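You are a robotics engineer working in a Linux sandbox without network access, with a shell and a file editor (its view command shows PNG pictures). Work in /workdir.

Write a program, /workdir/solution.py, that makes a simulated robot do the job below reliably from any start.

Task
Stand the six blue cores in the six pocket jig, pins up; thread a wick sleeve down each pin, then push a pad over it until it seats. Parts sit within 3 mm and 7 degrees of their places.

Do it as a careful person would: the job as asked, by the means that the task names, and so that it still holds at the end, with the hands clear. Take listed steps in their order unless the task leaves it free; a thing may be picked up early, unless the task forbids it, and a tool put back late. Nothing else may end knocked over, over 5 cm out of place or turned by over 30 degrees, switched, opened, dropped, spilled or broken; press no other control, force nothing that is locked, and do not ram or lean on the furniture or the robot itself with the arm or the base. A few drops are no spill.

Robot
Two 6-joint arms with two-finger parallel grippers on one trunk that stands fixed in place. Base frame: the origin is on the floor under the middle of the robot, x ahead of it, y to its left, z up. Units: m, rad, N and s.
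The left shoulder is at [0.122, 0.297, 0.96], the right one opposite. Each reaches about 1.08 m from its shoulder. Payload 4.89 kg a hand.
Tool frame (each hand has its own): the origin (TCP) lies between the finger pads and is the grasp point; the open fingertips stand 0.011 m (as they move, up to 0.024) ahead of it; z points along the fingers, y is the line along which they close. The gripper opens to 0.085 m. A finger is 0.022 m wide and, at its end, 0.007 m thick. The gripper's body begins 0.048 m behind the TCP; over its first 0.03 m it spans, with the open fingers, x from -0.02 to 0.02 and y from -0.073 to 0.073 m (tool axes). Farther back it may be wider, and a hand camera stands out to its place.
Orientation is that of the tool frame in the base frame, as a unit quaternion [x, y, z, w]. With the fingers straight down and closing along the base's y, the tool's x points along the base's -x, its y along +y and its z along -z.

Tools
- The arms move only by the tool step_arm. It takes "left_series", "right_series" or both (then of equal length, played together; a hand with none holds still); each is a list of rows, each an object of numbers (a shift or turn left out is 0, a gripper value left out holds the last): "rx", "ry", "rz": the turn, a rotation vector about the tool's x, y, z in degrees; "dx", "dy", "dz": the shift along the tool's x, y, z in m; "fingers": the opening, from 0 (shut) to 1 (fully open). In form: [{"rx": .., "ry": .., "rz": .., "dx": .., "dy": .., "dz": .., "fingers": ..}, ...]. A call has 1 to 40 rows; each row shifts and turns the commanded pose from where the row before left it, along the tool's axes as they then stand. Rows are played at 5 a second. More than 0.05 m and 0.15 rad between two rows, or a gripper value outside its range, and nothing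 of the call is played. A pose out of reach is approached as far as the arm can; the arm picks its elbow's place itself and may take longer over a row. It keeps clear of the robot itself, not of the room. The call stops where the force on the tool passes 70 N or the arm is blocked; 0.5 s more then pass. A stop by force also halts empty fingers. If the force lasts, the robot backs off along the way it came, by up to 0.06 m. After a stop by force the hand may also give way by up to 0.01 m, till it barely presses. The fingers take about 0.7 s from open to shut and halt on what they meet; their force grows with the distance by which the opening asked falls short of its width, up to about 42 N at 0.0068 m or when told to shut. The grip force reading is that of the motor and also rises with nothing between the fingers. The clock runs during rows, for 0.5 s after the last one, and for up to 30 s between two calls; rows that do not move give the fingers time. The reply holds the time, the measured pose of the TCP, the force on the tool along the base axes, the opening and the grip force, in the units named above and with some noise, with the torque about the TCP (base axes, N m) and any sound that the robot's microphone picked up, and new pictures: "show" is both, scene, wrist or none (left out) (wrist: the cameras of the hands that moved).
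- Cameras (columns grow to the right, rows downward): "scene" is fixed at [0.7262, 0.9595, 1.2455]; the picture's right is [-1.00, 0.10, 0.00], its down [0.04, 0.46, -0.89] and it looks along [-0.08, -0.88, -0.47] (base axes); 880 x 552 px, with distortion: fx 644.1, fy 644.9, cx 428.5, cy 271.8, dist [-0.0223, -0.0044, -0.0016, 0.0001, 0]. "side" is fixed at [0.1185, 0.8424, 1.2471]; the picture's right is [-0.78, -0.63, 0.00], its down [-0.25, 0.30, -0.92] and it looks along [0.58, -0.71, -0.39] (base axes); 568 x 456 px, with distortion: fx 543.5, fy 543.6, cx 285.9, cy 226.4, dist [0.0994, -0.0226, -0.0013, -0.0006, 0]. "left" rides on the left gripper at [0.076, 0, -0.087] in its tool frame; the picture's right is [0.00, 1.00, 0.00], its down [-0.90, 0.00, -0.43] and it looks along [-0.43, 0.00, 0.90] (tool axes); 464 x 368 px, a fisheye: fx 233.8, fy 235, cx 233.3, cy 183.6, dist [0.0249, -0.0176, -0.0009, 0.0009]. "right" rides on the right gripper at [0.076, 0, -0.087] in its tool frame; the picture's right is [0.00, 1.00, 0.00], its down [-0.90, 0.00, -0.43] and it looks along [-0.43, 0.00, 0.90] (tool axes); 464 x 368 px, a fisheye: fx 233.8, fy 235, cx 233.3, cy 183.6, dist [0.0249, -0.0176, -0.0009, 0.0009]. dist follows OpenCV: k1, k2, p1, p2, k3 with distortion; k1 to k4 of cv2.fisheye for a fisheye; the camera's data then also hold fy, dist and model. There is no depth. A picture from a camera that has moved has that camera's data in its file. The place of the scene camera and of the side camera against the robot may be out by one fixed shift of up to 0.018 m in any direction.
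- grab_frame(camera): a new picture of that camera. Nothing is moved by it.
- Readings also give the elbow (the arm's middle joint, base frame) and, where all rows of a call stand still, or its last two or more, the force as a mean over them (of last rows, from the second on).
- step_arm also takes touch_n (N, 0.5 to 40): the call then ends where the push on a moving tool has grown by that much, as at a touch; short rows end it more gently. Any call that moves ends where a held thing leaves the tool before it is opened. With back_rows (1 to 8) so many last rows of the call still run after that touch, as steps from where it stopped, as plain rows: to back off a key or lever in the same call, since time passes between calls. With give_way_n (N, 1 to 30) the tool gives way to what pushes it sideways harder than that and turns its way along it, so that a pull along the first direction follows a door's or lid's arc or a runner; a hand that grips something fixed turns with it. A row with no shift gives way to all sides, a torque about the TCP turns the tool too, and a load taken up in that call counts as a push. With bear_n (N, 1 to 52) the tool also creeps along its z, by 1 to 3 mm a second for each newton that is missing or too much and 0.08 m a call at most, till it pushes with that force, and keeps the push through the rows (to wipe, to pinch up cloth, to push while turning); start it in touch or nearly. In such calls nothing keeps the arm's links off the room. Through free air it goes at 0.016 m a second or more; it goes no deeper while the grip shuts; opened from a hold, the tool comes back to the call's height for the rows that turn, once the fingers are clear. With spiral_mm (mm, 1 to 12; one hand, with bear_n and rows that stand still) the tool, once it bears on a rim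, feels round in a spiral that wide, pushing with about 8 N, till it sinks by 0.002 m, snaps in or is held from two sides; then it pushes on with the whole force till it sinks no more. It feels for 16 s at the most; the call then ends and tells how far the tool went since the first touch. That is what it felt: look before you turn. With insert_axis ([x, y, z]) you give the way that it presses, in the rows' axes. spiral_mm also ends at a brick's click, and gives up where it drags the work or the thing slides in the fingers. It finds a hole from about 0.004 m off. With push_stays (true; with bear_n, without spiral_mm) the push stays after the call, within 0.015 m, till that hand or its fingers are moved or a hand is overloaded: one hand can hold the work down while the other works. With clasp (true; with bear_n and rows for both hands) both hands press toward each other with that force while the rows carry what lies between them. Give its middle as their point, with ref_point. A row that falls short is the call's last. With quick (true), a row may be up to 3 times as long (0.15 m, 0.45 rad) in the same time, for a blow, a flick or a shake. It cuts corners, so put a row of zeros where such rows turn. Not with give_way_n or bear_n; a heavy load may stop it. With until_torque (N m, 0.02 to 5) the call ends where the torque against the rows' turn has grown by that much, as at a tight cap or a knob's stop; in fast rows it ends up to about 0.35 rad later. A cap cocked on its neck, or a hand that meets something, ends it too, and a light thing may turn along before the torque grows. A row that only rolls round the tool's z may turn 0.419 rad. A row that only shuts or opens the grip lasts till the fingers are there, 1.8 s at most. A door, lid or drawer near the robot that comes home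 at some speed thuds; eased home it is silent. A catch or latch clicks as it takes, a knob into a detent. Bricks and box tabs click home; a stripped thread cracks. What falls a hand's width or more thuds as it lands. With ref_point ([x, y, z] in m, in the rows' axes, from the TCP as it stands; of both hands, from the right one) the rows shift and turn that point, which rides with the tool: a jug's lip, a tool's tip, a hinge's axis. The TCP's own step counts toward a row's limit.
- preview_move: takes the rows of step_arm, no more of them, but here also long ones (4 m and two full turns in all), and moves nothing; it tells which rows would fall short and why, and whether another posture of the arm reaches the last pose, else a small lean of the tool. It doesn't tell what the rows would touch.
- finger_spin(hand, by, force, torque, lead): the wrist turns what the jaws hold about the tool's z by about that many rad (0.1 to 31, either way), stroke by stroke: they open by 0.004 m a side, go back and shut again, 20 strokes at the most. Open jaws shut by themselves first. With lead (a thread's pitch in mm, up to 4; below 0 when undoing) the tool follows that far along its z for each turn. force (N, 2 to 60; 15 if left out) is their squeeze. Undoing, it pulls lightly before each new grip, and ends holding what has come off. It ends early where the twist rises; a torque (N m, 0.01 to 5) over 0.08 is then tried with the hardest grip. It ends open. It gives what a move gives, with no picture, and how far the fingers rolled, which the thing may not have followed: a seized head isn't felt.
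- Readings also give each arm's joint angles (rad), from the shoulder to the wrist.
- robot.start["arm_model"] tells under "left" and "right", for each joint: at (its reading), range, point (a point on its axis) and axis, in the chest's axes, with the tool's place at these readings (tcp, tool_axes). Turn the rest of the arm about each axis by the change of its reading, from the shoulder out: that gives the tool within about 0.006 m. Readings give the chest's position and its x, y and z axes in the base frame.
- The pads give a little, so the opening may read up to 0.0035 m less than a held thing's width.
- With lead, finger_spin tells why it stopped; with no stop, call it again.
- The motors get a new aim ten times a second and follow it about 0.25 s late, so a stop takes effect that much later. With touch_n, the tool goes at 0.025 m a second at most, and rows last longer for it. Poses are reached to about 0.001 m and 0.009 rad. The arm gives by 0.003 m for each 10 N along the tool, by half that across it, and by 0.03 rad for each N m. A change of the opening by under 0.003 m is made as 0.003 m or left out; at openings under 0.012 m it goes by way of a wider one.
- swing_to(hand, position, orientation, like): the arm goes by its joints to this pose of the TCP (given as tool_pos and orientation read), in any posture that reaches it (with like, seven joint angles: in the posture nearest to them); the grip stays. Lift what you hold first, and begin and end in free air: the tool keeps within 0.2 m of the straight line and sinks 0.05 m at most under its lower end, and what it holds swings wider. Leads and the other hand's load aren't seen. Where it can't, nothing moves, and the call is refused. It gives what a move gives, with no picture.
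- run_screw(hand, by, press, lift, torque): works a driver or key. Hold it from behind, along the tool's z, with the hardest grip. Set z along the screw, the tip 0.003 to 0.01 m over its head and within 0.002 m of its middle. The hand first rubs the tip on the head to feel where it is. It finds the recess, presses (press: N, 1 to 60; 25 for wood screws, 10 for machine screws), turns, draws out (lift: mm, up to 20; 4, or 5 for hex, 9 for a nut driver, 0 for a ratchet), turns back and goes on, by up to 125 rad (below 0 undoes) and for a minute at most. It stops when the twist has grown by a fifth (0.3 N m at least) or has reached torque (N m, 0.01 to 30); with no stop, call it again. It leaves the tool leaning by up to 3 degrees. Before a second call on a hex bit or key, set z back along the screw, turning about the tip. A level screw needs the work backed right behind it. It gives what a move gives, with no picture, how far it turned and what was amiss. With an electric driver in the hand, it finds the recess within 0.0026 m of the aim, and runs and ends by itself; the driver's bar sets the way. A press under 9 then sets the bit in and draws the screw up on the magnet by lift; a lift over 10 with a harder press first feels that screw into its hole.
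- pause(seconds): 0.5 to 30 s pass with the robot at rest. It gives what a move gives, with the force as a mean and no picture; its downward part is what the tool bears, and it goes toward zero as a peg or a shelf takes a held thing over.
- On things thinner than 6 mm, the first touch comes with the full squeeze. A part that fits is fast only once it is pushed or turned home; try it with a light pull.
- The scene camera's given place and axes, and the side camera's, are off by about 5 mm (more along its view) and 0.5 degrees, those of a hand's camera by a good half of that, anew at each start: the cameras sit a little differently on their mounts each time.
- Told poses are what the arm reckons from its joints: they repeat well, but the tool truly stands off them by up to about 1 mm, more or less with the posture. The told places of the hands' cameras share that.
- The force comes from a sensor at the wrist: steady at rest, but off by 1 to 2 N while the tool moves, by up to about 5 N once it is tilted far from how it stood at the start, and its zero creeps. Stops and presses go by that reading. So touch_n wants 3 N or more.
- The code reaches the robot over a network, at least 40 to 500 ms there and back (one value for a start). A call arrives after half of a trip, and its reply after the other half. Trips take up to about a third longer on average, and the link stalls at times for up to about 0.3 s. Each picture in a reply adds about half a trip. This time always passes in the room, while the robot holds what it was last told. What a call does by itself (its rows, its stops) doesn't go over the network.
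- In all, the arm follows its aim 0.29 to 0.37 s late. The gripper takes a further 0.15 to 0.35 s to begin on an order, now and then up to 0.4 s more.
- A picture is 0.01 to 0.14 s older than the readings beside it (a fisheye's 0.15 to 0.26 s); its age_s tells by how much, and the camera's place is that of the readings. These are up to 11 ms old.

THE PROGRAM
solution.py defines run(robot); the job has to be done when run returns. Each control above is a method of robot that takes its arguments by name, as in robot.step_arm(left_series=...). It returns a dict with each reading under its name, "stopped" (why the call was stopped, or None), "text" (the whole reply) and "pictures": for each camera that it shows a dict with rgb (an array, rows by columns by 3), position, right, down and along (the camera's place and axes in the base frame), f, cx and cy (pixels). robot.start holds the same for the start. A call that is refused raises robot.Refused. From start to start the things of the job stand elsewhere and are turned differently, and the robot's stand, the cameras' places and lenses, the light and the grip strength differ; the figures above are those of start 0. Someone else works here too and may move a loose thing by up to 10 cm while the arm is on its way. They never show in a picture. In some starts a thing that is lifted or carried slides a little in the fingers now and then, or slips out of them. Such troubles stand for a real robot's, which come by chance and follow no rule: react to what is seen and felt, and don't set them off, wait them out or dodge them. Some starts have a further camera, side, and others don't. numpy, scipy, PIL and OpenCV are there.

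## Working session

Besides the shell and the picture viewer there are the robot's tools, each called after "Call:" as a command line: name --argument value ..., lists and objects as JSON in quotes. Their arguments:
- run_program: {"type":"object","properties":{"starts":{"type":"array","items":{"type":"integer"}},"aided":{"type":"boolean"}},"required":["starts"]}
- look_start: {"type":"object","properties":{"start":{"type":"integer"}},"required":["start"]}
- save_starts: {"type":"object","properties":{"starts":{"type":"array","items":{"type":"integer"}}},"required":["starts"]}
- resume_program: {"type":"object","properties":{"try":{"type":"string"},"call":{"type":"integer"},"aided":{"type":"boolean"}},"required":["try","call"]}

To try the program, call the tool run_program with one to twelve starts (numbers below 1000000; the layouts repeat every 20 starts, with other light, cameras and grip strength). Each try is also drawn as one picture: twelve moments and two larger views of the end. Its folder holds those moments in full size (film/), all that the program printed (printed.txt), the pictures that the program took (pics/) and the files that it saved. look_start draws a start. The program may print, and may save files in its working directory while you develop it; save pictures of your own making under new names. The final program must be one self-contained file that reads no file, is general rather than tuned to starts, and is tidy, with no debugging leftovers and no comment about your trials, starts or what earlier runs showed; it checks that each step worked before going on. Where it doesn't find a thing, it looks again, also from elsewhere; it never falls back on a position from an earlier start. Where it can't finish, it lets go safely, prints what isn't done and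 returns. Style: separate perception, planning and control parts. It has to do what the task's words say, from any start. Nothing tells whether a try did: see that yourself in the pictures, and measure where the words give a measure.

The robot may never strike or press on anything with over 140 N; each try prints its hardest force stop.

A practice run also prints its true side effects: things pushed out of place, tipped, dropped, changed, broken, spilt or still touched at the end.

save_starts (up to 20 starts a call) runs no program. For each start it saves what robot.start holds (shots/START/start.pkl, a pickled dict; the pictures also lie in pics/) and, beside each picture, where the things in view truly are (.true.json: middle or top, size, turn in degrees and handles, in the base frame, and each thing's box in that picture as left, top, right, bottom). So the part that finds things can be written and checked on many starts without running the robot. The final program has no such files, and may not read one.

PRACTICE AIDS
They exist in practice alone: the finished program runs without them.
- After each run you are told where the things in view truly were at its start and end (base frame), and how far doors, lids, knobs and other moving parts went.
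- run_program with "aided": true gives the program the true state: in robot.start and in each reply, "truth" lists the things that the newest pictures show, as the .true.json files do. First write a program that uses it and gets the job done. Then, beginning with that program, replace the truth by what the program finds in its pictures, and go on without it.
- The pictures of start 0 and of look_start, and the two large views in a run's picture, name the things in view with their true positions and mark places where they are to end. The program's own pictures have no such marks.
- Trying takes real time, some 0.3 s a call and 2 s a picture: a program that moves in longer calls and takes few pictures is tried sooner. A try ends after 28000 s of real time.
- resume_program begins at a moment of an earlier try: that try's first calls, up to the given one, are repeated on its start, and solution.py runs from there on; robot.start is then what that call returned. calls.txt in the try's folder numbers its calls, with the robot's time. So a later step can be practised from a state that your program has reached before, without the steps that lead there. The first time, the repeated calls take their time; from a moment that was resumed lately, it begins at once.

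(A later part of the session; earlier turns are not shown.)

```bash
cd /workdir; cat src/00_head.py src/01_trace.py src/05_parts.py src/10_cam.py src/11_fit.py
```

```text
"""Stand six cores in the pocket jig, thread a sleeve on each pin, seat a pad over it.

The file has four parts: perception (cameras and what is measured with them), planning
(kinematics, clearances, grasps and paths), control (guarded motion) and the job itself.
Lengths are in metres, poses are 4 x 4 matrices in the robot's base frame.
"""
import copy
import itertools
from contextlib import suppress
from dataclasses import dataclass, field, replace

import cv2
import numpy as np
from scipy.optimize import least_squares
from scipy.spatial import cKDTree
from scipy.spatial.transform import Rotation

MM = 0.001
X, Y, Z = np.eye(3)
HANDS = ("left", "right")


def unit(v):
    return v / np.linalg.norm(v, axis=-1, keepdims=True)


def turn(vector):
    """Rotation matrix of a rotation vector."""
    return cv2.Rodrigues(np.asarray(vector, float))[0]


def turn_vector(rotation):
    return Rotation.from_matrix(rotation).as_rotvec()


def make_pose(position, rotation=np.eye(3)):
    pose = np.eye(4)
    pose[:3, :3], pose[:3, 3] = rotation, position
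    return pose


def inverse(pose):
    return make_pose(-pose[:3, :3].T @ pose[:3, 3], pose[:3, :3].T)


def apply(pose, points):
    return np.asarray(points, float) @ pose[:3, :3].T + pose[:3, 3]


def shifted(pose, shift):
    return make_pose(pose[:3, 3] + shift, pose[:3, :3])


def heading(angle):
    return np.array([np.cos(angle), np.sin(angle), 0.0])


def signed_angle(a, b, axis):
    """Angle about the axis that takes direction a to direction b."""
    cross = (a[1] * b[2] - a[2] * b[1], a[2] * b[0] - a[0] * b[2], a[0] * b[1] - a[1] * b[0])
    return np.arctan2(axis @ cross, a @ b - (a @ axis) * (b @ axis))


def tool_pose(position, yaw=0.0, tilt=0.0):
    """Fingers down and the camera towards the robot, then tilted and yawed (degrees)."""
    down = np.diag([-1.0, 1.0, -1.0])
    return make_pose(position, turn(Z * np.radians(yaw)) @ down @ turn(Y * np.radians(tilt)))


np.set_printoptions(suppress=True, precision=2, linewidth=200)
TRACE = {"file": None, "calls": None, "time": 0.0, "views": [], "count": 0, "truth": None, "reply": None}
TRUE_NAMES = {"core": "blue core", "sleeve": "long wick sleeve", "pad": "bored pad"}


def trace(*items):
    items = [round(float(i), 2) if isinstance(i, (float, np.floating)) else i for i in items]
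    print("%.1f #%d" % (TRACE["time"], TRACE["count"]), *items, file=TRACE["file"], flush=True)


def trace_tag(*items):
    TRACE["tag"] = " ".join(map(str, items))


def trace_view(arm):
    r = arm.link.readings
    TRACE["views"].append((TRACE["time"], arm.name, TRACE.get("tag"), r["pictures"][arm.name], arm.opening, r.get("truth")))


def truth_off(kind, pose):
    """True middle less the believed one (mm), the true yaw and tilt."""
    middle = apply(pose, Z * kind.length / 2)
    things = [o for o in TRACE["truth"] or [] if o["name"] == TRUE_NAMES[kind.name]]
    if not things:
        return "T:none"
    o = min(things, key=lambda o: np.linalg.norm(np.array(o["centre"]) - middle))
    yaw, tilt = np.degrees(np.arctan2(pose[1, 0], pose[0, 0])), np.degrees(np.arccos(np.clip(pose[2, 2], -1, 1)))
    return "T:%s yaw %.0f/%.0f tilt %.0f/%.0f" % (((np.array(o["centre"]) - middle) * 1000).round(1), o["yaw"], yaw, o["tilt"], tilt)


def trace_call(arguments, reply):
    TRACE["time"] = reply["time"]
    TRACE["count"] += 1
    if reply.get("pictures"):
        TRACE["truth"] = reply.get("truth")
    extra = [l for l in reply["text"].split("\n") if not any(l.startswith(k + ":") for k in reply) and not l.startswith(("left joints", "right joints", "stopped in row"))]
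    if TRACE["calls"] is None:
        TRACE["calls"] = open("moves.txt", "w")
    for hand in HANDS:
        rows = arguments.get(hand + "_series")
        if rows:
            options = {k: v for k, v in arguments.items() if "series" not in k}
            print(TRACE["count"], reply["time"], hand, len(rows), [round(r["fingers"] * 85, 1) for r in rows if "fingers" in r], options, np.array(reply[hand + "_tool_pos"]) * 1000, reply[hand + "_ft_force"], reply[hand + "_width"], reply[hand + "_gripper_force"], (reply["stopped"] or "")[:70], extra, file=TRACE["calls"], flush=True)
    if extra:
        trace("  reply:", extra)

# --------------------------------------------------------------------------------------
# Parts and fixtures. A part's frame has its origin at the foot, x along its width and
# z along its pin or bore. The jig's frame lies amid the pockets' rims, with x along the
# row and y towards the robot.
# --------------------------------------------------------------------------------------

class Prism:
    """A convex solid along z, given in mm: a rectangle with corners rounded to this radius."""

    def __init__(self, width, thickness, low, high, radius=0.0, x=0.0, y=0.0):
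        self.rounded = radius > 0
        self.low = np.array([x - width / 2, y - thickness / 2, low]) * MM
        self.high = np.array([x + width / 2, y + thickness / 2, high]) * MM
        count = 24 if self.rounded else 4
        angles = (np.arange(count) + 0.5) * 2 * np.pi / count
        circle = np.column_stack([np.cos(angles), np.sin(angles), np.zeros(count)])
        inner = np.sign(circle) * [width / 2 - radius, thickness / 2 - radius, 0]
        self.corners = (inner + radius * circle + [x, y, 0]) * MM
        self.sides = np.roll(self.corners, -1, axis=0) - self.corners
        self.normals = np.vstack([unit(np.cross(self.sides, Z)), -Z, Z])
        self.levels = np.append((self.normals[:-2] * self.corners).sum(axis=1), [-low * MM, high * MM])

    def edges(self, eye):
        """Start and run of each edge that shows from the eye, the silhouette included."""
        facing = self.normals @ eye > self.levels
        front, starts, runs = facing[:-2], [], []
        for cap, level in zip(facing[-2:], (self.low[2], self.high[2])):
            if cap or self.high[2] > self.low[2]:
                starts.append(self.corners[front | cap] + level * Z)
                runs.append(self.sides[front | cap])
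        upright = (front != np.roll(front, 1)) | (front & (not self.rounded))
        starts.append(self.corners[upright] + self.low[2] * Z)
        runs.append(np.tile((self.high - self.low) * Z, (upright.sum(), 1)))
        return np.vstack(starts), np.vstack(runs)

    def shifted(self, shift):
        other = copy.copy(self)
        other.low, other.high = self.low + shift, self.high + shift
        other.corners, other.levels = self.corners + shift * (X + Y), self.levels + self.normals @ shift
        return other

    @property
    def vertices(self):
        return np.vstack([self.corners + level * Z for level in (self.low[2], self.high[2])])

    def hides(self, points, eye):
        rates = (eye - points) @ self.normals.T + 1e-12
        crossings = (self.levels - 0.2 * MM - points @ self.normals.T) / rates
        enter = np.where(rates < 0, crossings, 0).max(axis=1)
        return enter < np.where(rates > 0, crossings, 1).min(axis=1)


@dataclass(frozen=True, eq=False)
class Kind:
    """A kind of thing: the solids that a camera sees, and the boxes that the hand keeps off."""
    name: str
    looks: tuple
    bulk: tuple
    width: float = 0.0     # between the jaws
    seat: float = 0.0      # height of its foot over the pocket's rim when it is in place

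    @property
    def length(self):
        return self.bulk[-1].high[2]


CELL, FLANGE = Prism(21.6, 12.2, 2.4, 21.4, x=-1.9), Prism(31.6, 18, 37.6, 40, 8)
PIN = Prism(2.4, 2.4, 46, 80.2, 1.2)
CORE = Kind("core", (CELL, Prism(24.2, 13.4, 21.4, 37.6, 3.4, x=-0.8), FLANGE, Prism(3.8, 3.8, 40, 46, 1.9), PIN),
            (Prism(28, 13, 0, 37), Prism(32, 18, 37, 40), Prism(2.4, 2.4, 40, 80)), 28 * MM, -20 * MM)
SLEEVE = Kind("sleeve", (Prism(5.8, 5.8, 0, 22, 2.9), Prism(3.4, 3.4, 22, 22, 1.7)), (Prism(6, 6, 0, 22),), 6 * MM, 26 * MM)
PAD = Kind("pad", (Prism(31.5, 17.6, 0, 30, 7.9), Prism(6.4, 6.4, 0, 0, 3.2), Prism(6.4, 6.4, 30, 30, 3.2)),
           (Prism(32, 18, 0, 30),), 32 * MM, 20 * MM)
LAYERS = (CORE, SLEEVE, PAD)
SQUEEZED_PAD = (Prism(30, 17.6, 0, 30, 7.7), *PAD.looks[1:])
LIT_PAD_TOP = (Prism(32.7, 18.8, 30, 30, 8.5),)       # a bright face shows a little larger than it is
RACKED_SLEEVE = (Prism(5.8, 5.8, 7, 22, 2.9), SLEEVE.looks[1])
RACK_HOLES = [np.array([(index - 2.5) * 34, 0, 5]) * MM for index in range(6)]
RACK = Kind("rack", (Prism(204, 40, 12, 12),), (Prism(204, 40, 0, 12),))
TRAY = Kind("tray", (Prism(202.5, 182, 12, 12, 10),),
            (Prism(205, 185, 0, 4), *(Prism(205, 4, 0, 14, y=y) for y in (-90.5, 90.5)),
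             *(Prism(4, 185, 0, 14, x=x) for x in (-100.5, 100.5))))
POCKET = Kind("pocket", (Prism(41.5, 28, 0, 0), Prism(32, 18, 0, 0)), (Prism(41.5, 28, -26, 0),))

# The grey strip on the camera's side of an open finger, and its middle in the tool frame, less half the opening.
FINGER_STRIP, FINGER_STRIP_AT = Prism(5.2, 34.3, 0, 0), np.array([10.96, 4.25, -9.37]) * MM

# In the base frame: the robot's trunk, and what is assumed of the bench until the jig is found.
TRUNK = ((-0.15, -0.40, 0.0), (0.13, 0.40, 1.05))
UNSEEN_BENCH = ((0.40, -1.0, 0.0), (1.5, 1.0, 0.86))
BENCH_GUESS = 0.76
WORKSPACE = ((0.40, -0.55), (1.15, 0.68))

POCKETS, POCKET_PITCH, POCKET_HEIGHT = 6, 48 * MM, 26 * MM
POCKET_BLOCK = np.array([41.5, 28.0]) * MM
POCKET_HOLE = np.array([28.0, 14.0]) * MM

# What stands on the bench, as ranges along the jig's x and y, and the height over the bench.
BENCH_TOP = ((-1.5, 0.44), (-1.0, 0.21))
SURVEYED = ((-0.66, 0.46), (-0.24, 0.235))
LOOSE_LAYER = 0.024
FURNITURE = {
    "jig plate": ((-0.166, 0.166), (-0.031, 0.031), 0.006),
    "drawer cabinet": ((-0.05, 0.37), (-0.50, -0.20), 0.22),
    "reject bin": ((-0.24, -0.08), (-0.28, -0.064), 0.09),
    "control box": ((-0.63, -0.268), (-0.30, -0.048), 0.078),
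    "emergency stop": ((-0.57, -0.50), (-0.13, -0.06), 0.105),
    "knobs and display": ((-0.63, -0.268), (-0.30, -0.15), 0.17),
    "sample stand": ((-0.297, -0.231), (-0.026, 0.016), 0.028),
    "sample": ((-0.281, -0.247), (-0.015, 0.005), 0.083),
    "sample's pin": ((-0.267, -0.261), (-0.008, -0.002), 0.093),
    "next station": ((-1.5, -0.65), (-0.30, -0.04), 0.13),
}


@dataclass(eq=False)
class Part:
    kind: Kind
    pose: np.ndarray
    inspected: bool = False

    @property
    def middle(self):
        return apply(self.pose, Z * self.kind.length / 2)

    @property
    def upright(self):
        return abs(self.pose[2, 2]) > 0.7

    @property
    def boxes(self):
        return [(self.pose, box.low, box.high) for box in self.kind.bulk]

    def distance(self, point):
        local = apply(inverse(self.pose), point)
        return min(np.linalg.norm(local - np.clip(local, box.low, box.high)) for box in self.kind.bulk)

# ======================================================================================
# Perception
# ======================================================================================

FAINT_EDGE = 12.0      # grey levels a pixel at which an edge counts half
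EDGE_SCATTER = 1.5     # pixels, allowing for errors that neighbouring edge points share


class View:
    """One picture of a hand camera, with the hand's pose and opening at that moment."""

    def __init__(self, picture, mount, opening):
        axes = np.array([picture["right"], picture["down"], picture["along"]]).T
        self.told = make_pose(picture["position"], Rotation.from_matrix(axes).as_matrix())
        self.mount, self.opening = mount, opening
        self.tool = self.told @ inverse(mount.nominal)
        self.rgb = np.asarray(picture["rgb"], np.float32)
        self.focal = np.array([picture["f"], picture["fy"]])
        self.middle = np.array([picture["cx"], picture["cy"]])
        self.distortion = np.array(picture["dist"])
        self._clear, self._tensors = None, {}

    @property
    def pose(self):
        return self.told @ self.mount.correction

    @property
    def eye(self):
        return self.pose[:3, 3]

    def _bend(self, angle):
        return np.polyval([*self.distortion[::-1], 1.0], angle ** 2)

    def project(self, points, pose=None):
        pose = self.pose if pose is None else pose
        local = (np.asarray(points, float) - pose[:3, 3]) @ pose[:3, :3]
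        radius = np.hypot(local[..., 0], local[..., 1]) + 1e-12
        angle = np.arctan2(radius, local[..., 2])
        scale = np.minimum(angle, 1.5) * self._bend(np.minimum(angle, 1.5)) / radius
        return local[..., :2] * scale[..., None] * self.focal + self.middle

    def ray(self, pixels):
        flat = (np.asarray(pixels, float) - self.middle) / self.focal
        radius = angle = np.hypot(flat[..., 0], flat[..., 1]) + 1e-12
        for _ in range(6):
            angle = radius / self._bend(angle)
        sideways = flat * (np.sin(angle) / radius)[..., None]
        return np.concatenate([sideways, np.cos(angle)[..., None]], -1) @ self.pose[:3, :3].T

    def on_plane(self, pixels, point, normal=Z):
        ray = self.ray(pixels)
        return self.eye + ray * ((point - self.eye) @ normal / (ray @ normal))[..., None]

    def at(self, pixels, image=None):
        """Interpolated values of the picture, or of a map of the same size."""
        image = self.rgb if image is None else image
        pixels = np.asarray(pixels, np.float32)
        sheet = pixels.reshape(-1, pixels.shape[-2] if pixels.ndim > 1 else 1, 2)
        values = cv2.remap(image, sheet[..., 0], sheet[..., 1], cv2.INTER_LINEAR)
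        return values.reshape(pixels.shape[:-1] + image.shape[2:])

    def sample(self, points, image=None):
        return self.at(self.project(points), image)

    def contrast(self, pixels, normals, blur):
        """Change of colour along the normals, less half of that across them."""
        if blur not in self._tensors:
            smooth = cv2.GaussianBlur(self.rgb, (0, 0), blur)
            down, across = np.gradient(smooth, axis=(0, 1))
            self._tensors[blur] = np.dstack([(a * b).sum(axis=-1) for a, b in
                                             ((across, across), (across, down), (down, down))])
        xx, xy, yy = np.moveaxis(self.at(pixels, self._tensors[blur]), -1, 0)
        along = xx * normals[..., 0] ** 2 + 2 * xy * normals[..., 0] * normals[..., 1] + yy * normals[..., 1] ** 2
        return np.maximum(np.sqrt(np.abs(along)) - 0.5 * np.sqrt(np.abs(xx + yy - along)), 0)

    @property
    def clear(self):
        """1 where the picture shows the room, 0 on the lens's rim and on the hand itself."""
        if self._clear is None:
            rows, columns = np.indices(self.rgb.shape[:2])
            radius = np.hypot(*((np.dstack([columns, rows]) - self.middle) / self.focal).T).T
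            clear = (radius < 0.97).astype(np.uint8)
            clear[:2], clear[-2:], clear[:, :2], clear[:, -2:] = 0, 0, 0, 0
            hand = np.zeros_like(clear)
            for low, high in hand_boxes(self.opening)[:-HOUSING_BOXES]:
                outline = self.project(apply(self.tool, box_points(low, high, 0.02)))
                cv2.fillConvexPoly(hand, cv2.convexHull(np.rint(outline).astype(np.int32)), 1)
            grown = 3 if self.mount.calibrated else 21
            clear[cv2.dilate(hand, np.ones((grown, grown), np.uint8)) > 0] = 0
            self._clear = clear.astype(np.float32)
        return self._clear

    def shows(self, points):
        return self.sample(points, self.clear) > 0.99

    def behind(self, load):
        """The same view, less what a part in the hand hides."""
        view = copy.copy(self)
        view._clear = self.clear.copy()
        for solid in load.kind.bulk:
            rim = self.project(apply(self.tool @ load.pose, solid.vertices))
            cv2.fillConvexPoly(view._clear, cv2.convexHull(np.rint(rim).astype(np.int32)), 0)
        view._clear = cv2.erode(view._clear, np.ones((3, 3), np.uint8))
        return view

    def with_hand(self):
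        """The same view, with the hand itself counted as visible."""
        view = copy.copy(self)
        view._clear = np.ones_like(self.clear)
        return view


@dataclass
class Mount:
    """Where a camera sits on its hand: as told, and the correction found by calibration."""
    nominal: np.ndarray
    correction: np.ndarray = field(default_factory=lambda: np.eye(4))
    calibrated: bool = False


def grid(origin, across, down, half_across, half_down, step):
    """Points of a plane patch, as rows along 'down' and columns along 'across'."""
    a, b = (step * np.arange(-round(h / step), round(h / step) + 1) for h in (half_across, half_down))
    return origin + a[None, :, None] * across + b[:, None, None] * down


def peak(values):
    """Index, to a fraction, of the largest value along the last axis."""
    index = np.clip(values.argmax(-1), 1, values.shape[-1] - 2)
    a, b, c = (np.take_along_axis(values, index[..., None] + k, -1)[..., 0] for k in (-1, 0, 1))
    return index + np.clip(0.5 * (a - c) / np.minimum(a - 2 * b + c, -1e-9), -1, 1)



def outline(solids, view, pose):
    """Points on the edges of a model that the view shows and their directions, in the model's frame.

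    Also gives each point's share, which is less than 1 where edges fall together in the picture.
    """
    eye = apply(inverse(pose), view.eye)
    starts, runs = (np.vstack(column) for column in zip(*(solid.edges(eye) for solid in solids)))
    spacing = 2.0 * np.linalg.norm(eye) / view.focal[0]
    lengths = np.linalg.norm(np.cross(runs, unit(eye)), axis=1) / spacing
    ends = np.cumsum(lengths)
    marks = np.arange(0.5, ends[-1])
    edge = np.searchsorted(ends, marks)
    points = starts[edge] + runs[edge] * (1 - (ends[edge] - marks) / lengths[edge])[:, None]
    seen = view.shows(apply(pose, points))
    for solid in solids:
        seen &= ~solid.hides(points, eye)
    pixels = view.project(apply(pose, points[seen]))
    crowd = cKDTree(pixels).query_ball_point(pixels, 1.7, return_length=True)
    return points[seen], unit(runs[edge][seen]), 1 / np.maximum(crowd, 1)


def in_picture(view, points, directions):
    """Pixels of points on edges, and the edges' normals in the picture."""
    pixels = view.project(points)
    return pixels, unit(view.project(points + 0.1 * MM * directions) - pixels)[..., ::-1] * [1, -1]


def edge_scores(solids, views, poses, blur):
    """How well the model's edges lie on edges of the pictures at each of some poses of like attitude."""
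    poses = np.asarray(poses)
    total, count = np.zeros(len(poses)), 1
    for view in views:
        points, directions, shares = outline(solids, view, poses[len(poses) // 2])
        if len(points):
            turned = poses[:, :3, :3].transpose(0, 2, 1)
            pixels, normals = in_picture(view, points @ turned + poses[:, None, :3, 3], directions @ turned)
            contrast = view.contrast(pixels, normals, blur)
            total += contrast / (contrast + FAINT_EDGE) @ shares
            count += shares.sum()
    return total / count


def nearest_edges(view, pixels, normals, reach):
    """For each pixel, how far along its normal the likeliest edge lies, and how distinct it is."""
    steps = np.arange(-6, 7) * min(reach / 3, 1.0)
    profile = view.contrast(pixels[:, None] + steps[:, None] * normals[:, None], normals[:, None], 0.6)
    before, here, after = profile[:, :-2], profile[:, 1:-1], profile[:, 2:]
    strength = here / (here + FAINT_EDGE) * (here >= before) * (here > after)
    offsets = steps[1:-1] + (steps[1] - steps[0]) * 0.5 * (before - after) / np.minimum(before - 2 * here + after, -1e-9)
    best = (strength * np.exp(-0.5 * (offsets / reach) ** 2)).argmax(axis=1)[:, None]
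    offsets, strength = (np.take_along_axis(values, best, 1)[:, 0] for values in (offsets, strength))
    return np.where(strength > 0, offsets, 0), strength


def refine(solids, views, pose, freedom):
    """Fit a model's pose to the edges in the pictures; returns it and the share of edges found.

    Each row of 'freedom' is a motion (shift, then turn about the base's origin) as large as is plausible.
    """
    amounts, fitted, support = np.zeros(len(freedom)), pose, 0.0
    for reach in (3.0, 3.0, 2.0, 1.5, 1.2, 1.2):
        rows = []
        for view in views:
            points, directions, shares = outline(solids, view, fitted)
            if len(points):
                points = apply(fitted, points)
                pixels, normals = in_picture(view, points, directions @ fitted[:3, :3].T)
                moves = freedom[:, None, :3] + np.cross(freedom[:, None, 3:], points)
                slopes = ((view.project(points + 0.01 * moves) - pixels) * normals).sum(axis=-1).T / 0.01
                rows.append(np.column_stack([slopes, *nearest_edges(view, pixels, normals, reach), shares]))
        if not rows:
            return pose, 0.0
        rows = np.vstack(rows)
        slopes, (offsets, strength, shares) = rows[:, :-3], rows[:, -3:].T
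        step = np.zeros(len(freedom))
        for _ in range(3):
            weights = shares * strength / (1 + ((offsets - slopes @ step) / (0.5 * reach)) ** 2) / EDGE_SCATTER ** 2
            normal = slopes.T * weights
            step = np.linalg.solve(normal @ slopes + np.eye(len(step)), normal @ offsets - amounts)
        amounts += step
        fitted = moved(fitted, step @ freedom)
        support = np.average(strength * np.exp(-0.5 * ((offsets - slopes @ step) / 0.8) ** 2), weights=shares)
    return fitted, support


def moved(pose, motion):
    """The pose after a small motion (shift, then turn about the base's origin)."""
    position = pose[:3, 3]
    return make_pose(position + motion[:3] + np.cross(motion[3:], position), turn(motion[3:]) @ pose[:3, :3])


def motions(pivot, shifts=(), turns=()):
    """Rows of freedom for a fit: these shifts, and these turns about the pivot."""
    return np.array([[*shift, 0, 0, 0] for shift in shifts] + [[*np.cross(pivot, swing), *swing] for swing in turns])


def best_shift(solids, views, pose, shifts, blur=1.0):
    """The pose, shifted by that one of the shifts at which the model's edges fit best."""
    poses = np.tile(pose, (len(shifts), 1, 1))
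    poses[:, :3, 3] += shifts
    scores = edge_scores(solids, views, poses, blur)
    return poses[scores.argmax()], scores.max()


def square(half, step):
    """Level shifts on a grid."""
    return grid(0, X, Y, half, half, step).reshape(-1, 3)
```

```bash
cd /workdir; cat src/12_jig.py src/14_find.py src/16_measure.py
```

```text
def orange_map(rgb):
    red, green, blue = np.moveaxis(rgb, -1, 0)
    hue = (green - blue) / np.maximum(red - blue, 1)
    return red * ((red - blue > 0.17 * red + 8) & (hue > 0.2) & (hue < 0.74))


def pocket_offsets():
    return (np.arange(POCKETS) - (POCKETS - 1) / 2) * POCKET_PITCH


def jig_pose(middle, angle):
    """The jig's frame: amid the pockets' rims, x along the row, y towards the robot."""
    return make_pose(middle, turn(Z * angle))


def find_jig(view):
    """Rough pose of the jig from one picture, by matching its row of orange rims."""
    step = 1.5 * MM
    low, high = np.array(WORKSPACE)
    middle = np.array([*(low + high) / 2, BENCH_GUESS + POCKET_HEIGHT])
    points = grid(middle, X, Y, *(high - low) / 2, step)
    image = view.sample(points, orange_map(view.rgb) * view.clear)
    patch = grid(0, X, Y, 0.19, 0.19, step)
    best = (0.0, None)
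    for angle in np.radians(np.arange(0, 180, 2.5)):
        local = patch @ turn(Z * angle)
        along = np.abs(local[..., 0] % POCKET_PITCH - POCKET_PITCH / 2)
        within = lambda size: (along < size[0] / 2) & (np.abs(local[..., 1]) < size[1] / 2)
        row = np.abs(local[..., 0]) < POCKETS * POCKET_PITCH / 2
        template = (row * (within(POCKET_BLOCK) - 2.0 * within(POCKET_HOLE))).astype(np.float32)
        score = cv2.filter2D(image, -1, template, borderType=cv2.BORDER_CONSTANT)
        score /= np.maximum(template, 0).sum()
        if score.max() > best[0]:
            best = (score.max(), jig_pose(points.reshape(-1, 3)[score.argmax()], angle))
    return best[1] if best[0] > 60 else None


def measure_pockets(view, jig, search):
    """Pixels of the middles of those pockets' rims that the view shows well, by pocket number."""
    row = [Prism(*(solid.high - solid.low)[:2] / MM, 0, 0, x=offset / MM)
           for offset in pocket_offsets() for solid in POCKET.looks]
    jig, _ = best_shift(row, [view], jig, square(search, MM))
    pixels = {}
    for index, offset in enumerate(pocket_offsets()):
        pocket = jig @ make_pose(offset * X)
        corners = apply(pocket, 1.1 * POCKET.looks[0].corners)
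        if unit(view.eye - pocket[:3, 3])[2] > 0.5 and view.shows(corners).all():
            pocket, _ = best_shift(POCKET.looks, [view], pocket, square(search / 4, MM / 2))
            pocket, support = refine(POCKET.looks, [view], pocket, motions(0, (5 * MM * X, 5 * MM * Y)))
            if support > 0.3:
                pixels[index] = view.project(pocket[:3, 3])
    return pixels


def measure_fingers(view):
    """Middles of the open fingers' grey strips, as pairs of base-frame point and pixel."""
    pairs, view = [], view.with_hand()
    for side in (-1, 1):
        middle = (FINGER_STRIP_AT + view.opening / 2 * Y) * [1, side, 1]
        strip = view.tool @ make_pose(middle, np.column_stack([Y, Z, X]))
        found, _ = best_shift([FINGER_STRIP], [view], strip, square(4 * MM, MM / 2) @ strip[:3, :3].T)
        found, support = refine([FINGER_STRIP], [view], found, motions(0, 5 * MM * strip[:3, :2].T))
        if support > 0.4:
            pairs.append((strip[:3, 3], view.project(found[:3, 3])))
    return pairs


def calibrate(views, jig):
    """Fit the camera's mount and the jig's pose to the pockets and fingers in pictures of one hand.

    Each picture of the jig may be off by a small shift of its own, as the arm is. Sets the mount's
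    correction and returns the jig's pose, or None if too little of it shows.
    """
    mount = views[0].mount
    spread = np.array([3 * MM, 3 * MM, 8 * MM, 0.004, 0.004, 0.004] + [0.35 * MM] * (3 * len(views)))
    state = np.array([*jig[:3, 3], np.arctan2(jig[1, 0], jig[0, 0]), *np.zeros(len(spread))])

    def errors(x):
        correction = make_pose(x[4:7], turn(x[7:10]))
        middles = apply(jig_pose(x[:3], x[3]), np.outer(pocket_offsets(), X))
        misses = [view.project(point, view.told @ correction) - pixel
                  for view, rims, strips, shift in zip(views, pockets, fingers, x[10:].reshape(-1, 3))
                  for point, pixel in [(middles[index] + shift, pixel) for index, pixel in rims.items()] + strips]
        return np.concatenate([np.ravel(misses) / 0.2, x[4:] / spread, [(x[2] - jig[2, 3]) / 0.02]])

    for search, rough in ((16 * MM, True), (4 * MM, False)):
        pockets = [measure_pockets(view, jig_pose(state[:3], state[3]), search) for view in views]
        fingers = [[] if rough else measure_fingers(view) for view in views]
        if sum(map(len, pockets)) < 6:
            return None
        fit = least_squares(errors, state, loss="soft_l1", f_scale=1.5, x_scale=0.001)
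        state = fit.x
        mount.correction = make_pose(state[4:7], turn(state[7:10]))
    mount.calibrated = True
    trace("calibrate", sum(map(len, pockets)) + 100 * sum(map(len, fingers)), state[4:7] * 1000, np.degrees(state[7:10]), state[:3] * 1000, np.degrees(state[3]), "rms px", 0.2 * np.sqrt(np.mean(fit.fun[:-len(spread) - 1] ** 2)), "shift", np.abs(state[10:]).max() * 1000)
    return jig_pose(state[:3], state[3])


def greenness(rgb):
    return rgb[..., 1] - rgb[..., 0]


def paleness(rgb):
    red, green, blue = np.moveaxis(rgb, -1, 0)
    return np.float32((red > 0.9 * green) & (blue > 0.88 * red) & (blue < 1.15 * green) & (green > 130))


def blueness(rgb):
    return np.float32((rgb[..., 2] > 1.15 * rgb[..., 1] + 8) & (rgb[..., 2] > rgb[..., 0] + 35))


# How a part shows from above: its colour, the size of that patch, the colour's least share, the spacing.
SIGNATURES = {CORE: (blueness, 15 * MM, 0.3, 20 * MM), SLEEVE: (paleness, 4 * MM, 0.5, 12 * MM),
              PAD: (paleness, 21 * MM, 0.55, 27 * MM)}
FLAT_ATTITUDES = {CORE: [(86, 0), (86, 180)], SLEEVE: [(90, 0)], PAD: [(90, 0), (0, 0)]}
LEANING_ATTITUDES = [(75, 0), (105, 0), (90, 20), (90, -20)]
FAINT_FIT, CLEAR_FIT = 0.3, 0.38      # shares of a model's edges that suggest a part, and that show it


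class Overhead:
    """The bench from above, pieced together from pictures at one height; 'screens' are boxes that hide it."""

    def __init__(self, views, jig, screens, height, step=1.5 * MM):
        (x0, x1), (y0, y1) = SURVEYED
        self.step, self.bench = step, jig[2, 3] - POCKET_HEIGHT
        self.frame = jig @ make_pose([(x0 + x1) / 2, (y0 + y1) / 2, height - POCKET_HEIGHT])
        self.points = apply(self.frame, grid(0, X, Y, (x1 - x0) / 2, (y1 - y0) / 2, step))
        self.layers = []
        for view in views:
            pixels = view.project(self.points)
            steepness = unit(view.eye - self.points)[..., 2]
            weight = np.float32(view.at(pixels, view.clear) * steepness * (steepness > 0.55))
            eye = apply(inverse(self.frame), view.eye)
            for frame, low, high in screens:
                corners = apply(inverse(self.frame) @ frame, list(itertools.product(*zip(low, high))))
                corners[:, 2] = np.clip(corners[:, 2], -height, 0.9 * eye[2])
                shadow = eye + (corners - eye) * (eye[2] / (eye[2] - corners[:, 2]))[:, None]
                cells = np.rint((shadow[:, :2] + [(x1 - x0) / 2, (y1 - y0) / 2]) / step).astype(np.int32)
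                cv2.fillConvexPoly(weight, cv2.convexHull(cells), 0)
            self.layers.append((view.at(pixels), weight))
        self.weight = sum(weight for _, weight in self.layers)

    def mean(self, measure, size):
        """The measure, averaged over the pictures and over squares of that size; and how well each is seen."""
        window = (2 * round(size / self.step / 2) + 1,) * 2
        total = cv2.blur(sum(measure(rgb) * weight for rgb, weight in self.layers), window)
        weight = cv2.blur(self.weight, window)
        return total / np.maximum(weight, 1e-3), weight

    def spots(self, measure, size, least, apart):
        """Middles of the patches of about that size where the measure is high."""
        share, weight = self.mean(measure, size)
        share = cv2.GaussianBlur(share * np.minimum(weight / 0.5, 1), (0, 0), size / self.step / 3)
        found = []
        while share.max() > least and len(found) < 30:
            found.append(self.points.reshape(-1, 3)[share.argmax()])
            share[np.linalg.norm(self.points - found[-1], axis=-1) < apart] = 0
        return found

    def find_holder(self, views, kind, sign):
        """The rack, which is greener than the bench (sign 1), or the tray, which is less so (sign -1)."""
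        green, weight = self.mean(greenness, 0)
        image = sign * (green - np.median(green[weight > 0.3])) * (weight > 0.3)
        half = kind.bulk[0].high[:2]
        patch = grid(0, X, Y, 0.16, 0.16, 2 * self.step)
        best = (8.0, None)
        for angle in np.radians(np.arange(0, 180, 3)):
            beyond = (np.abs(patch @ turn(Z * angle))[..., :2] - half).max(axis=-1)
            inside, around = (beyond < 0) & (beyond > -0.02), (beyond > 0) & (beyond < 0.012)
            template = np.float32(inside / inside.sum() - around / around.sum())
            score = cv2.filter2D(np.float32(image[::2, ::2]), -1, template, borderType=cv2.BORDER_CONSTANT)
            if score.max() > best[0]:
                middle = self.points[::2, ::2].reshape(-1, 3)[score.argmax()]
                best = (score.max(), make_pose([*middle[:2], self.bench], self.frame[:3, :3] @ turn(Z * angle)))
        if best[1] is None:
            return None
        near = best_views(views, best[1][:3, 3])
        swings = [best[1] @ make_pose(0, turn(Z * angle)) for angle in np.radians(np.arange(-4, 4.1, 1))]
        pose, _ = max((best_shift(kind.looks, near, pose, square(6 * MM, 1.5 * MM)) for pose in swings), key=second)
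        pose, support = refine(kind.looks, near, pose, motions(pose[:3, 3], (5 * MM * X, 5 * MM * Y), [0.05 * Z]))
        trace("holder", kind.name, best[0], support)
        return Part(kind, pose) if support > 0.2 else None


def second(pair):
    return pair[1]


def best_views(views, point, count=3):
    """The nearest views that show the surroundings of a point."""
    around = point + square(0.015, 0.015)
    showing = [view for view in views if view.shows(around).all() and unit(view.eye - point)[2] > 0.2]
    return sorted(showing, key=lambda view: np.linalg.norm(view.eye - point))[:count]


def resting_pose(kind, rotation, anchor, spot, floor):
    """A part in this attitude on a floor at that height, with its anchor point over the spot."""
    lowest = min((solid.vertices @ rotation[2]).min() for solid in kind.looks)
    return make_pose([*(spot - rotation @ anchor)[:2], floor - lowest], rotation)


def level_motions(part, shift, swing):
    return motions(part.middle, shift * np.eye(3)[:2], [swing * Z])


def free_motions(part, shift, swing):
    return motions(part.middle, shift * np.eye(3), swing * np.eye(3))


def anchor_of(kind):
    """The point of a part by which its colour gives it away."""
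    return (CELL.low + CELL.high) / 2 if kind is CORE else kind.length / 2 * Z


def resting_trials(kind, views, spot, floor, attitudes):
    """The few poses about a spot, in these attitudes (pitch and roll), that fit the pictures best."""
    if kind is CORE:
        yaws, shifts = range(0, 360, 6), square(3 * MM, 1.5 * MM)
    else:
        yaws, shifts = range(0, 180, 10), square(8 * MM, 2 * MM if kind is PAD else MM)
    trials = []
    for (pitch, roll), yaw in itertools.product(attitudes, yaws):
        rotation = turn(Z * np.radians(yaw)) @ turn(X * np.radians(pitch)) @ turn(Z * np.radians(roll))
        pose = resting_pose(kind, rotation, anchor_of(kind), spot, floor)
        trials.append(best_shift(kind.looks, views, pose, shifts, 1.4))
    return [Part(kind, pose) for pose, _ in sorted(trials, key=second, reverse=True)[:4]]


def fit_loose(kind, views, spot, floor, close=False):
    """The likeliest pose of a loose part about a spot, and the share of its edges found there.

    It is taken to rest flat on the floor unless a tilted pose fits clearly better.
    """
    trials = resting_trials(kind, views, spot, floor, FLAT_ATTITUDES[kind])
    flat = max((refine(kind.looks, views, trial.pose, level_motions(trial, 4 * MM, 0.12)) for trial in trials), key=second)
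    if close and kind is PAD:
        trials += resting_trials(kind, views, spot, floor, LEANING_ATTITUDES)
    free = max((refine(kind.looks, views, trial.pose, free_motions(trial, 4 * MM, 0.15)) for trial in trials), key=second)
    TRACE["fit"] = np.array([flat[1], free[1], np.degrees(pose_gap(flat[0], free[0])[1]), (Part(kind, free[0]).middle - Part(kind, flat[0]).middle)[2] * 1000])
    return free if free[1] > flat[1] + 0.05 else flat


def refit(part, views, search):
    """A loose part's pose, corrected by a small level shift, and the share of its edges found."""
    looks = RACKED_SLEEVE if part.kind is SLEEVE and part.upright else part.kind.looks
    pose, _ = best_shift(looks, views, part.pose, square(search, MM / 2))
    return refine(looks, views, pose, level_motions(Part(part.kind, pose), 1.5 * MM, 0.03))


def fit_closely(part, views, floor):
    if part.kind is SLEEVE and part.upright:
        return refit(part, views, 4 * MM)
    return fit_loose(part.kind, views, apply(part.pose, anchor_of(part.kind)), floor, close=True)


def find_racked(views, rack):
    """The sleeves that stand in the rack."""
    found = []
    for hole in RACK_HOLES:
        sleeve = Part(SLEEVE, rack.pose @ make_pose(hole))
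        near = best_views(views, sleeve.middle)
        if near:
            sleeve.pose, support = refit(sleeve, near, 4 * MM)
            trace("  racked", support, tint(sleeve, near))
            if support > FAINT_FIT and tint(sleeve, near) < 0.33:
                found.append(sleeve)
    return found


def tint(sleeve, views):
    """How much greener than white a sleeve's place looks, as a share of the brightness."""
    axis = apply(sleeve.pose, np.outer(np.linspace(10, 20, 6) * MM, Z))
    colours = np.array([view.sample(axis) for view in views])
    return np.median(greenness(colours) / np.maximum(colours[..., 1], 1))


def find_loose(kind, overhead, views, floor_under, known):
    """Parts of one kind that lie about, the likeliest first; 'known' are things already accounted for."""
    fits = []
    for spot in overhead.spots(*SIGNATURES[kind]):
        near = best_views(views, spot)
        if near and all(part.distance(spot) > 5 * MM for part in known):
            fits.append(fit_loose(kind, near, spot, floor_under(spot)))
            trace("  spot", kind.name, spot * 1000, TRACE["fit"])
    found = []
    for pose, support in sorted(fits, key=second, reverse=True):
        part = Part(kind, pose)
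        if support > FAINT_FIT and all(other.distance(part.middle) > 2 * MM for other in [*known, *found]):
            found.append(part)
    return found


def stack_looks(layers):
    """What shows of a pocket with that many parts in place, in the pocket's frame."""
    if layers == 0:
        return POCKET.looks
    shown = [(POCKET.looks[:1], 0.0), (CORE.looks[1:], CORE.seat), (SLEEVE.looks[:1], SLEEVE.seat), (PAD.looks[:1], PAD.seat)]
    return [solid.shifted(height * Z) for solids, height in shown[:layers + 1] for solid in solids]


def locate_jig(view, jig, layers):
    """The jig's pose as this very picture has it, given how many parts each pocket holds."""
    solids = [solid.shifted(offset * X) for offset, count in zip(pocket_offsets(), layers)
              if count is not None for solid in stack_looks(count)]
    return refine(solids, [view], jig, motions(0, 0.8 * MM * np.eye(3)))


def locate_pin(view, pocket, layers):
    """The pocket's frame, moved onto the pin of the core that stands in it."""
    return refine(stack_looks(layers)[2:], [view], pocket, motions(pocket[:3, 3], 0.6 * MM * np.eye(3)[:2], [0.02 * Z]))


def measure_held(view, load):
    """The pose of a part in the fingers, and the share of its edges found.

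    One picture does not tell depth: a part that shows well out of place is taken to have slid along the
    fingers, any other to be off across the line of sight. A pad's roll about its bore is left out.
    """
    tool, start = view.tool, view.tool @ load.pose
    looks, rolls = (SQUEEZED_PAD, (0, 7, -7, 14, -14)) if load.kind is PAD else (load.kind.looks, [0])
    across, closing, along = tool[:3, :3].T
    pivot = apply(tool, (fingertip(view.opening) - 8 * MM) * Z)
    trials = []
    for roll in (make_pose(0, turn(Z * angle)) for angle in np.radians(rolls)):
        trials.append((roll, *best_shift(looks, [view], start @ roll, np.outer(np.arange(-4, 14, 0.5) * MM, along))))
    roll, slid, _ = max(trials, key=lambda trial: trial[-1])
    steady, support = refine(looks, [view], start @ roll, motions(pivot, 0.6 * MM * tool[:3, :3].T, [0.01 * closing]))
    slid, slid_support = refine(looks, [view], slid,
                                motions(pivot, (2 * MM * along, 0.3 * MM * across, 0.6 * MM * closing), [0.02 * closing]))
    slide, sight = (slid - start)[:3, 3], unit(pivot - view.eye)
    TRACE["held"] = np.array([support, slid_support, slide @ along / MM, np.degrees(np.arcsin(roll[1, 0]))])
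    if slid_support > support and abs(slide @ along) > 2.2 * MM:
        steady, support = slid if slide @ along > 0 else shifted(slid, -(slide @ sight) * sight), slid_support
    return inverse(tool) @ steady @ inverse(roll), support


def fit_seated(kind, views, pocket):
    """The pose of a core or pad in a pocket, where it may stand too high or turned, and its share of edges."""
    looks, yaws = (CORE.looks[1:], (0, 180)) if kind is CORE else (PAD.looks[:1], range(0, 180, 10))
    shifts = grid(16 * MM * Z, pocket[:3, 0], 2 * Z, 2 * MM, 8.5 * MM, 0.5 * MM).reshape(-1, 3)
    trials = [best_shift(looks, views, pocket @ make_pose(kind.seat * Z, turn(Z * np.radians(yaw))), shifts) for yaw in yaws]
    return max((refine(looks, views, pose, motions(pose[:3, 3], (0.7 * MM * X, 0.7 * MM * Y, 2 * MM * Z), [0.08 * Z]))
                for pose, _ in sorted(trials, key=second, reverse=True)[:3]), key=second)


def pad_yaw(view, pocket, height):
    """By how much a pad with its foot at that height is turned against its pocket, from a steep view."""
    trials = [best_shift(LIT_PAD_TOP, [view], pocket @ make_pose(height * Z, turn(Z * np.radians(yaw))),
                         square(2.5 * MM, MM / 2)) for yaw in range(0, 180, 6)]
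    pose, support = max((refine(LIT_PAD_TOP, [view], pose, level_motions(Part(PAD, pose), 1.5 * MM, 0.1))
                         for pose, _ in sorted(trials, key=second, reverse=True)[:3]), key=second)
    trace("  pad top", support)
    yaw = signed_angle(pocket[:3, 0], pose[:3, 0], Z)
    return (yaw + np.pi / 2) % np.pi - np.pi / 2 if support > CLEAR_FIT else None


def sleeve_share(view, pocket):
    """Near 1 if the stem over a pocket has edges as far apart as a sleeve's, near 0 if as a bare pin's."""
    step = MM / 4
    across = unit(np.cross(Z, view.eye - pocket[:3, 3]))
    patch = view.sample(grid(apply(pocket, 38 * MM * Z), across, Z, 6 * MM, 8 * MM, step))
    light = patch.sum(axis=-1, keepdims=True) + 30
    hues = np.dstack([patch / light, 0.1 * np.log(light)])
    edges = np.median(np.linalg.norm(np.gradient(hues, axis=1), axis=-1), axis=0)
    middles = len(edges) // 2 + np.arange(-6, 7)
    wide, narrow = (np.minimum(edges[middles - half], edges[middles + half]).max()
                    for half in (round(3.2 * MM / step), round(1.3 * MM / step)))
    return wide / max(wide + narrow, 1e-9)
```

```bash
cd /workdir; cat src/30_kin.py src/31_hand.py src/32_world.py
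```

```text
# ======================================================================================
# Planning
# ======================================================================================

class Kinematics:
    """Closed-form model of one arm, in the posture that it has at the start."""

    JOINTS = [0, 1, 3, 4, 5, 6]

    def __init__(self, start, hand):
        model = start["arm_model"][hand]
        chest = make_pose(start["chest position"], np.array(start["chest axes"]).T)
        self.at = np.array(model["at"])[self.JOINTS]
        self.limits = np.array(model["range"])[self.JOINTS]
        self.points = apply(chest, np.array(model["point"])[self.JOINTS])
        self.axes = unit(np.array(model["axis"])[self.JOINTS] @ chest[:3, :3].T)
        rotation = Rotation.from_matrix(np.array(model["tool_axes"]).T).as_matrix()
        self.tool = chest @ make_pose(model["tcp"], rotation)
        tcp, along = self.tool[:3, 3], self.tool[:3, 2]
        self.hand_length = (tcp - self.points[4]) @ along
        wrist = tcp - self.hand_length * along
        self.side_offset = (wrist - self.points[0]) @ self.axes[1]
        self.wrist_offset = (wrist - self.points[3]) @ np.cross(along, self.axes[1])
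        self.links = [self._in_plane(self.points[i + 1] - self.points[i]) for i in (1, 2)]

    def _in_plane(self, v):
        return v - (v @ self.axes[1]) * self.axes[1]

    def chain(self, joints):
        """The motion of each link from its place at the start."""
        motion, motions = np.eye(4), []
        for angle, point, axis in zip(joints - self.at, self.points, self.axes):
            rotation = turn(axis * angle)
            motion = motion @ make_pose(point - rotation @ point, rotation)
            motions.append(motion)
        return motions

    def skeleton(self, joints):
        """Shoulder, elbow and the wrist's corner points."""
        motions = self.chain(joints)
        wrist = self.tool[:3, 3] - self.hand_length * self.tool[:3, 2]
        points = [apply(motions[i], self.points[i]) for i in (1, 2, 3, 4)]
        return np.array(points + [apply(motions[4], wrist)])

    def solve(self, pose):
        """Joint angles for a tool pose, whatever their limits; None if out of reach."""
        base, normal = self.points[0], self.axes[1]
        wrist = pose[:3, 3] - self.hand_length * pose[:3, 2]
        radius = np.hypot(*(wrist - base)[:2])
        if radius < 2 * abs(self.side_offset):
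            return None
        azimuth = signed_angle(np.cross(normal, Z), wrist - base, Z)
        azimuth -= np.arcsin(self.side_offset / radius)
        back = turn(-Z * azimuth)
        rotation, wrist = back @ pose[:3, :3], base + back @ (wrist - base)
        offset = unit(np.cross(rotation[:, 2], normal))
        span = self._in_plane(wrist - self.wrist_offset * offset - self.points[1])
        upper, lower = np.linalg.norm(self.links, axis=1)
        cosine = (span @ span - upper ** 2 - lower ** 2) / (2 * upper * lower)
        if abs(cosine) >= 1:
            return None
        elbow = np.arccos(cosine) - signed_angle(*self.links, normal)
        shoulder = signed_angle(self.links[0] + turn(normal * elbow) @ self.links[1], span, normal)
        pitch = signed_angle(np.cross(self.tool[:3, 2], normal), offset, normal)
        rotation = turn(-normal * pitch) @ rotation
        lean = signed_angle(self.tool[:3, 2], rotation[:, 2], self.axes[4])
        rotation = turn(-self.axes[4] * lean) @ rotation
        roll = signed_angle(self.tool[:3, 0], rotation[:, 0], self.axes[5])
        wrist_pitch = (pitch - shoulder - elbow) * (self.axes[3] @ normal)
        joints = self.at + [azimuth * self.axes[0, 2], shoulder, elbow, wrist_pitch, lean, roll]
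        middle = self.limits.mean(axis=1)
        return middle + (joints - middle + np.pi) % (2 * np.pi) - np.pi

    def reach(self, pose, reserve=1.0):
        """Joint angles for a pose that lies within the arm's limits with some reserve, else None."""
        joints = self.solve(pose)
        if joints is None:
            return None
        low = self.limits[:, 0] + reserve * np.array([0.08, 0.08, 0.3, 0.08, 0.08, 0.08])
        high = self.limits[:, 1] - reserve * 0.08
        regular = abs(np.sin(joints[4])) > 0.25 + 0.1 * reserve
        return joints if regular and (joints > low).all() and (joints < high).all() else None

    def forward(self, joints):
        return self.chain(joints)[-1] @ self.tool

HOUSING_BOXES = 4
FINGER_WIDTH = 0.022


def fingertip(opening):
    """How far the fingertips stand ahead of the TCP."""
    return -0.028 + 0.91 * np.sqrt(0.05715 ** 2 - (opening / 2 - 0.0047) ** 2)


def hand_boxes(opening):
    """The gripper as boxes in the tool frame: fingers, links, palm, then the housings."""
    half, tip = opening / 2, fingertip(opening)
    boxes = []
    for side in (-1, 1):
        for x, inner, outer, back, front in (
                (0.011, half, half + 0.007, tip - 0.007, tip),
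                (0.011, half, half + 0.0135, tip - 0.040, tip - 0.007),
                (0.014, half, half + 0.034, tip - 0.055, tip - 0.040),
                (0.019, min(half, 0.012), max(0.055, half + 0.033), -0.055, tip - 0.055),
                (0.019, 0.0, max(0.067, half + 0.030), -0.095, -0.055)):
            y = sorted((side * inner, side * outer))
            boxes.append(((-x, y[0], back), (x, y[1], front)))
    boxes.append(((-0.02, -0.025, -0.095), (0.02, 0.025, -0.048)))
    boxes.append(((-0.034, -0.034, -0.242), (0.034, 0.034, -0.097)))
    boxes.append(((-0.055, -0.017, -0.120), (-0.028, 0.017, -0.083)))
    boxes.append(((0.062, -0.017, -0.114), (0.096, 0.017, -0.083)))
    return np.array(boxes)


def box_points(low, high, step):
    """Points on the surface of a box."""
    ticks = [np.linspace(a, b, 1 + max(1, int(np.ceil((b - a) / step)))) for a, b in zip(low, high)]
    points = np.stack(np.meshgrid(*ticks, indexing="ij"), -1).reshape(-1, 3)
    return points[((points == low) | (points == high)).any(axis=1)]


class Obstacles:
    """A set of boxes, each given as a frame with its low and high corner in that frame."""

    def __init__(self, boxes):
        self.axes = np.array([frame[:3, :3] for frame, _, _ in boxes])
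        self.middles = np.array([apply(frame, np.add(low, high) / 2) for frame, low, high in boxes])
        self.halves = np.array([np.subtract(high, low) / 2 for _, low, high in boxes])

    def distances(self, points, which=slice(None)):
        """Signed distances, one row a box and one column a point."""
        beyond = np.abs((points - self.middles[which, None]) @ self.axes[which]) - self.halves[which, None]
        return np.linalg.norm(np.maximum(beyond, 0), axis=-1) + np.minimum(beyond.max(axis=-1), 0)


class Body:
    """One arm with its gripper at an opening, and the part that it carries."""

    STEPS = [0.003, 0.004, 0.007, 0.009, 0.012] * 2 + [0.012, 0.016, 0.008, 0.008]
    MARGINS = [0.0, 0.0, 0.002, 0.003, 0.004] * 2 + [0.002, 0.007, 0.005, 0.005]
    LINK_RADII = np.array([0.06] * 6 + [0.066] * 3 + [0.055] * 2)

    def __init__(self, kinematics, opening, load=None, reserve=1.0):
        self.kinematics, self.reserve = kinematics, reserve
        self.clouds = [box_points(*box, step) for box, step in zip(hand_boxes(opening), self.STEPS)]
        if load is not None:
            self.clouds += [apply(load.pose, box_points(box.low, box.high, 0.005)) for box in load.kind.bulk]
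        self.margins = np.pad(self.MARGINS, (0, len(self.clouds) - len(self.MARGINS)))
        self.middles = np.array([cloud.mean(axis=0) for cloud in self.clouds])
        self.radii = np.array([np.linalg.norm(cloud - cloud.mean(axis=0), axis=1).max() for cloud in self.clouds])

    def clearance(self, pose, obstacles, enough=0.03):
        """The least room left at this pose, up to 'enough'; -1 where the pose is out of reach."""
        joints = self.kinematics.reach(pose, self.reserve)
        if joints is None:
            return -1.0
        _, elbow, *wrist = self.kinematics.skeleton(joints)
        links = np.vstack([np.linspace(elbow, wrist[0], 7)[:-1], wrist, np.add(wrist[:-1], wrist[1:]) / 2])
        room = min(enough, (obstacles.distances(links) - self.LINK_RADII).min())
        bounds = obstacles.distances(apply(pose, self.middles)) - self.radii - self.margins
        for index in np.argsort(bounds.min(axis=0)):
            near = np.flatnonzero(bounds[:, index] < room)
            if len(near) == 0:
                break
            room = min(room, obstacles.distances(apply(pose, self.clouds[index]), near).min() - self.margins[index])
        return room

    def passes(self, poses, obstacles, room):
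        return all(self.clearance(pose, obstacles, room) >= room for pose in poses)


def pose_gap(first, last):
    """Distance and angle between two poses."""
    angle = np.linalg.norm(turn_vector(first[:3, :3].T @ last[:3, :3]))
    return np.linalg.norm(last[:3, 3] - first[:3, 3]), angle


def straight(first, last, step, turn_step=0.14):
    """Poses from the first (left out) to the last by the shortest shift and turn."""
    distance, angle = pose_gap(first, last)
    count = max(1, int(np.ceil(max(distance / step, angle / turn_step))))
    swing = turn_vector(first[:3, :3].T @ last[:3, :3])
    return [make_pose(first[:3, 3] + share * (last - first)[:3, 3], first[:3, :3] @ turn(share * swing))
            for share in np.arange(1, count + 1) / count]


def sweep(kinematics, first, last):
    """Poses, one a row, that take the tool across free air with all joints turning evenly."""
    ends, count = [kinematics.solve(pose) for pose in (first, last)], 2
    while True:
        poses = [kinematics.forward(joints) for joints in np.linspace(*ends, count + 1)]
        excess = (np.array([pose_gap(a, b) for a, b in zip(poses, poses[1:])]) / [0.042, 0.135]).max()
        if excess <= 1:
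            return poses[1:-1] + [last]
        count = max(count + 1, int(np.ceil(count * excess)))


def exits(body, pose, obstacles):
    """Poses that a straight move up, and perhaps towards the shoulder, reaches without less room; with their cost."""
    room = np.clip(body.clearance(pose, obstacles) - MM, -0.02, 0.01)
    inward = unit((body.kinematics.points[0] - pose[:3, 3]) * [1, 1, 0])
    found = []
    for rise, pull in itertools.product((0.0, 0.02, 0.045, 0.075, 0.11, 0.15, 0.2), (0.0, 0.05, 0.12)):
        end = shifted(pose, rise * Z + pull * inward)
        if body.passes(straight(pose, end, 0.012)[::-1], obstacles, room):
            found.append((rise + 1.5 * pull, end, body.clearance(end, obstacles)))
    return found


def plan_path(body, start, goal, obstacles):
    """A low and clear way from start to goal, one pose a row: up, across and down. None if there is none."""
    pairs = sorted(itertools.product(exits(body, start, obstacles), exits(body, goal, obstacles)),
                   key=lambda pair: pair[0][0] + pair[1][0])
    for room, ((up, first, first_room), (down, last, last_room)) in itertools.product((0.011, 0.005), pairs):
        if min(first_room, last_room) < room:
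            continue
        across = sweep(body.kinematics, first, last)
        halves = [make_pose((a + b)[:3, 3] / 2, a[:3, :3]) for a, b in zip([first] + across, across)]
        if body.passes(across, obstacles, room) and body.passes(halves, obstacles, room / 2):
            before = straight(start, first, 0.025) + [first] * 2 if up else []
            after = [last] * 2 + straight(last, goal, 0.025) if down else []
            return before + across + after
    return None


def look_poses(mount, target, distances, angles, lead):
    """Tool poses (yaw and tilt in degrees) that show the target by the slope 'lead' over the picture's middle."""
    line = unit(mount.nominal[:3, 2] - lead * mount.nominal[:3, 1])
    for distance, (yaw, tilt) in itertools.product(distances, angles):
        pose = tool_pose(0, yaw, tilt)
        yield shifted(pose, target - apply(pose, mount.nominal[:3, 3] + distance * line))
```

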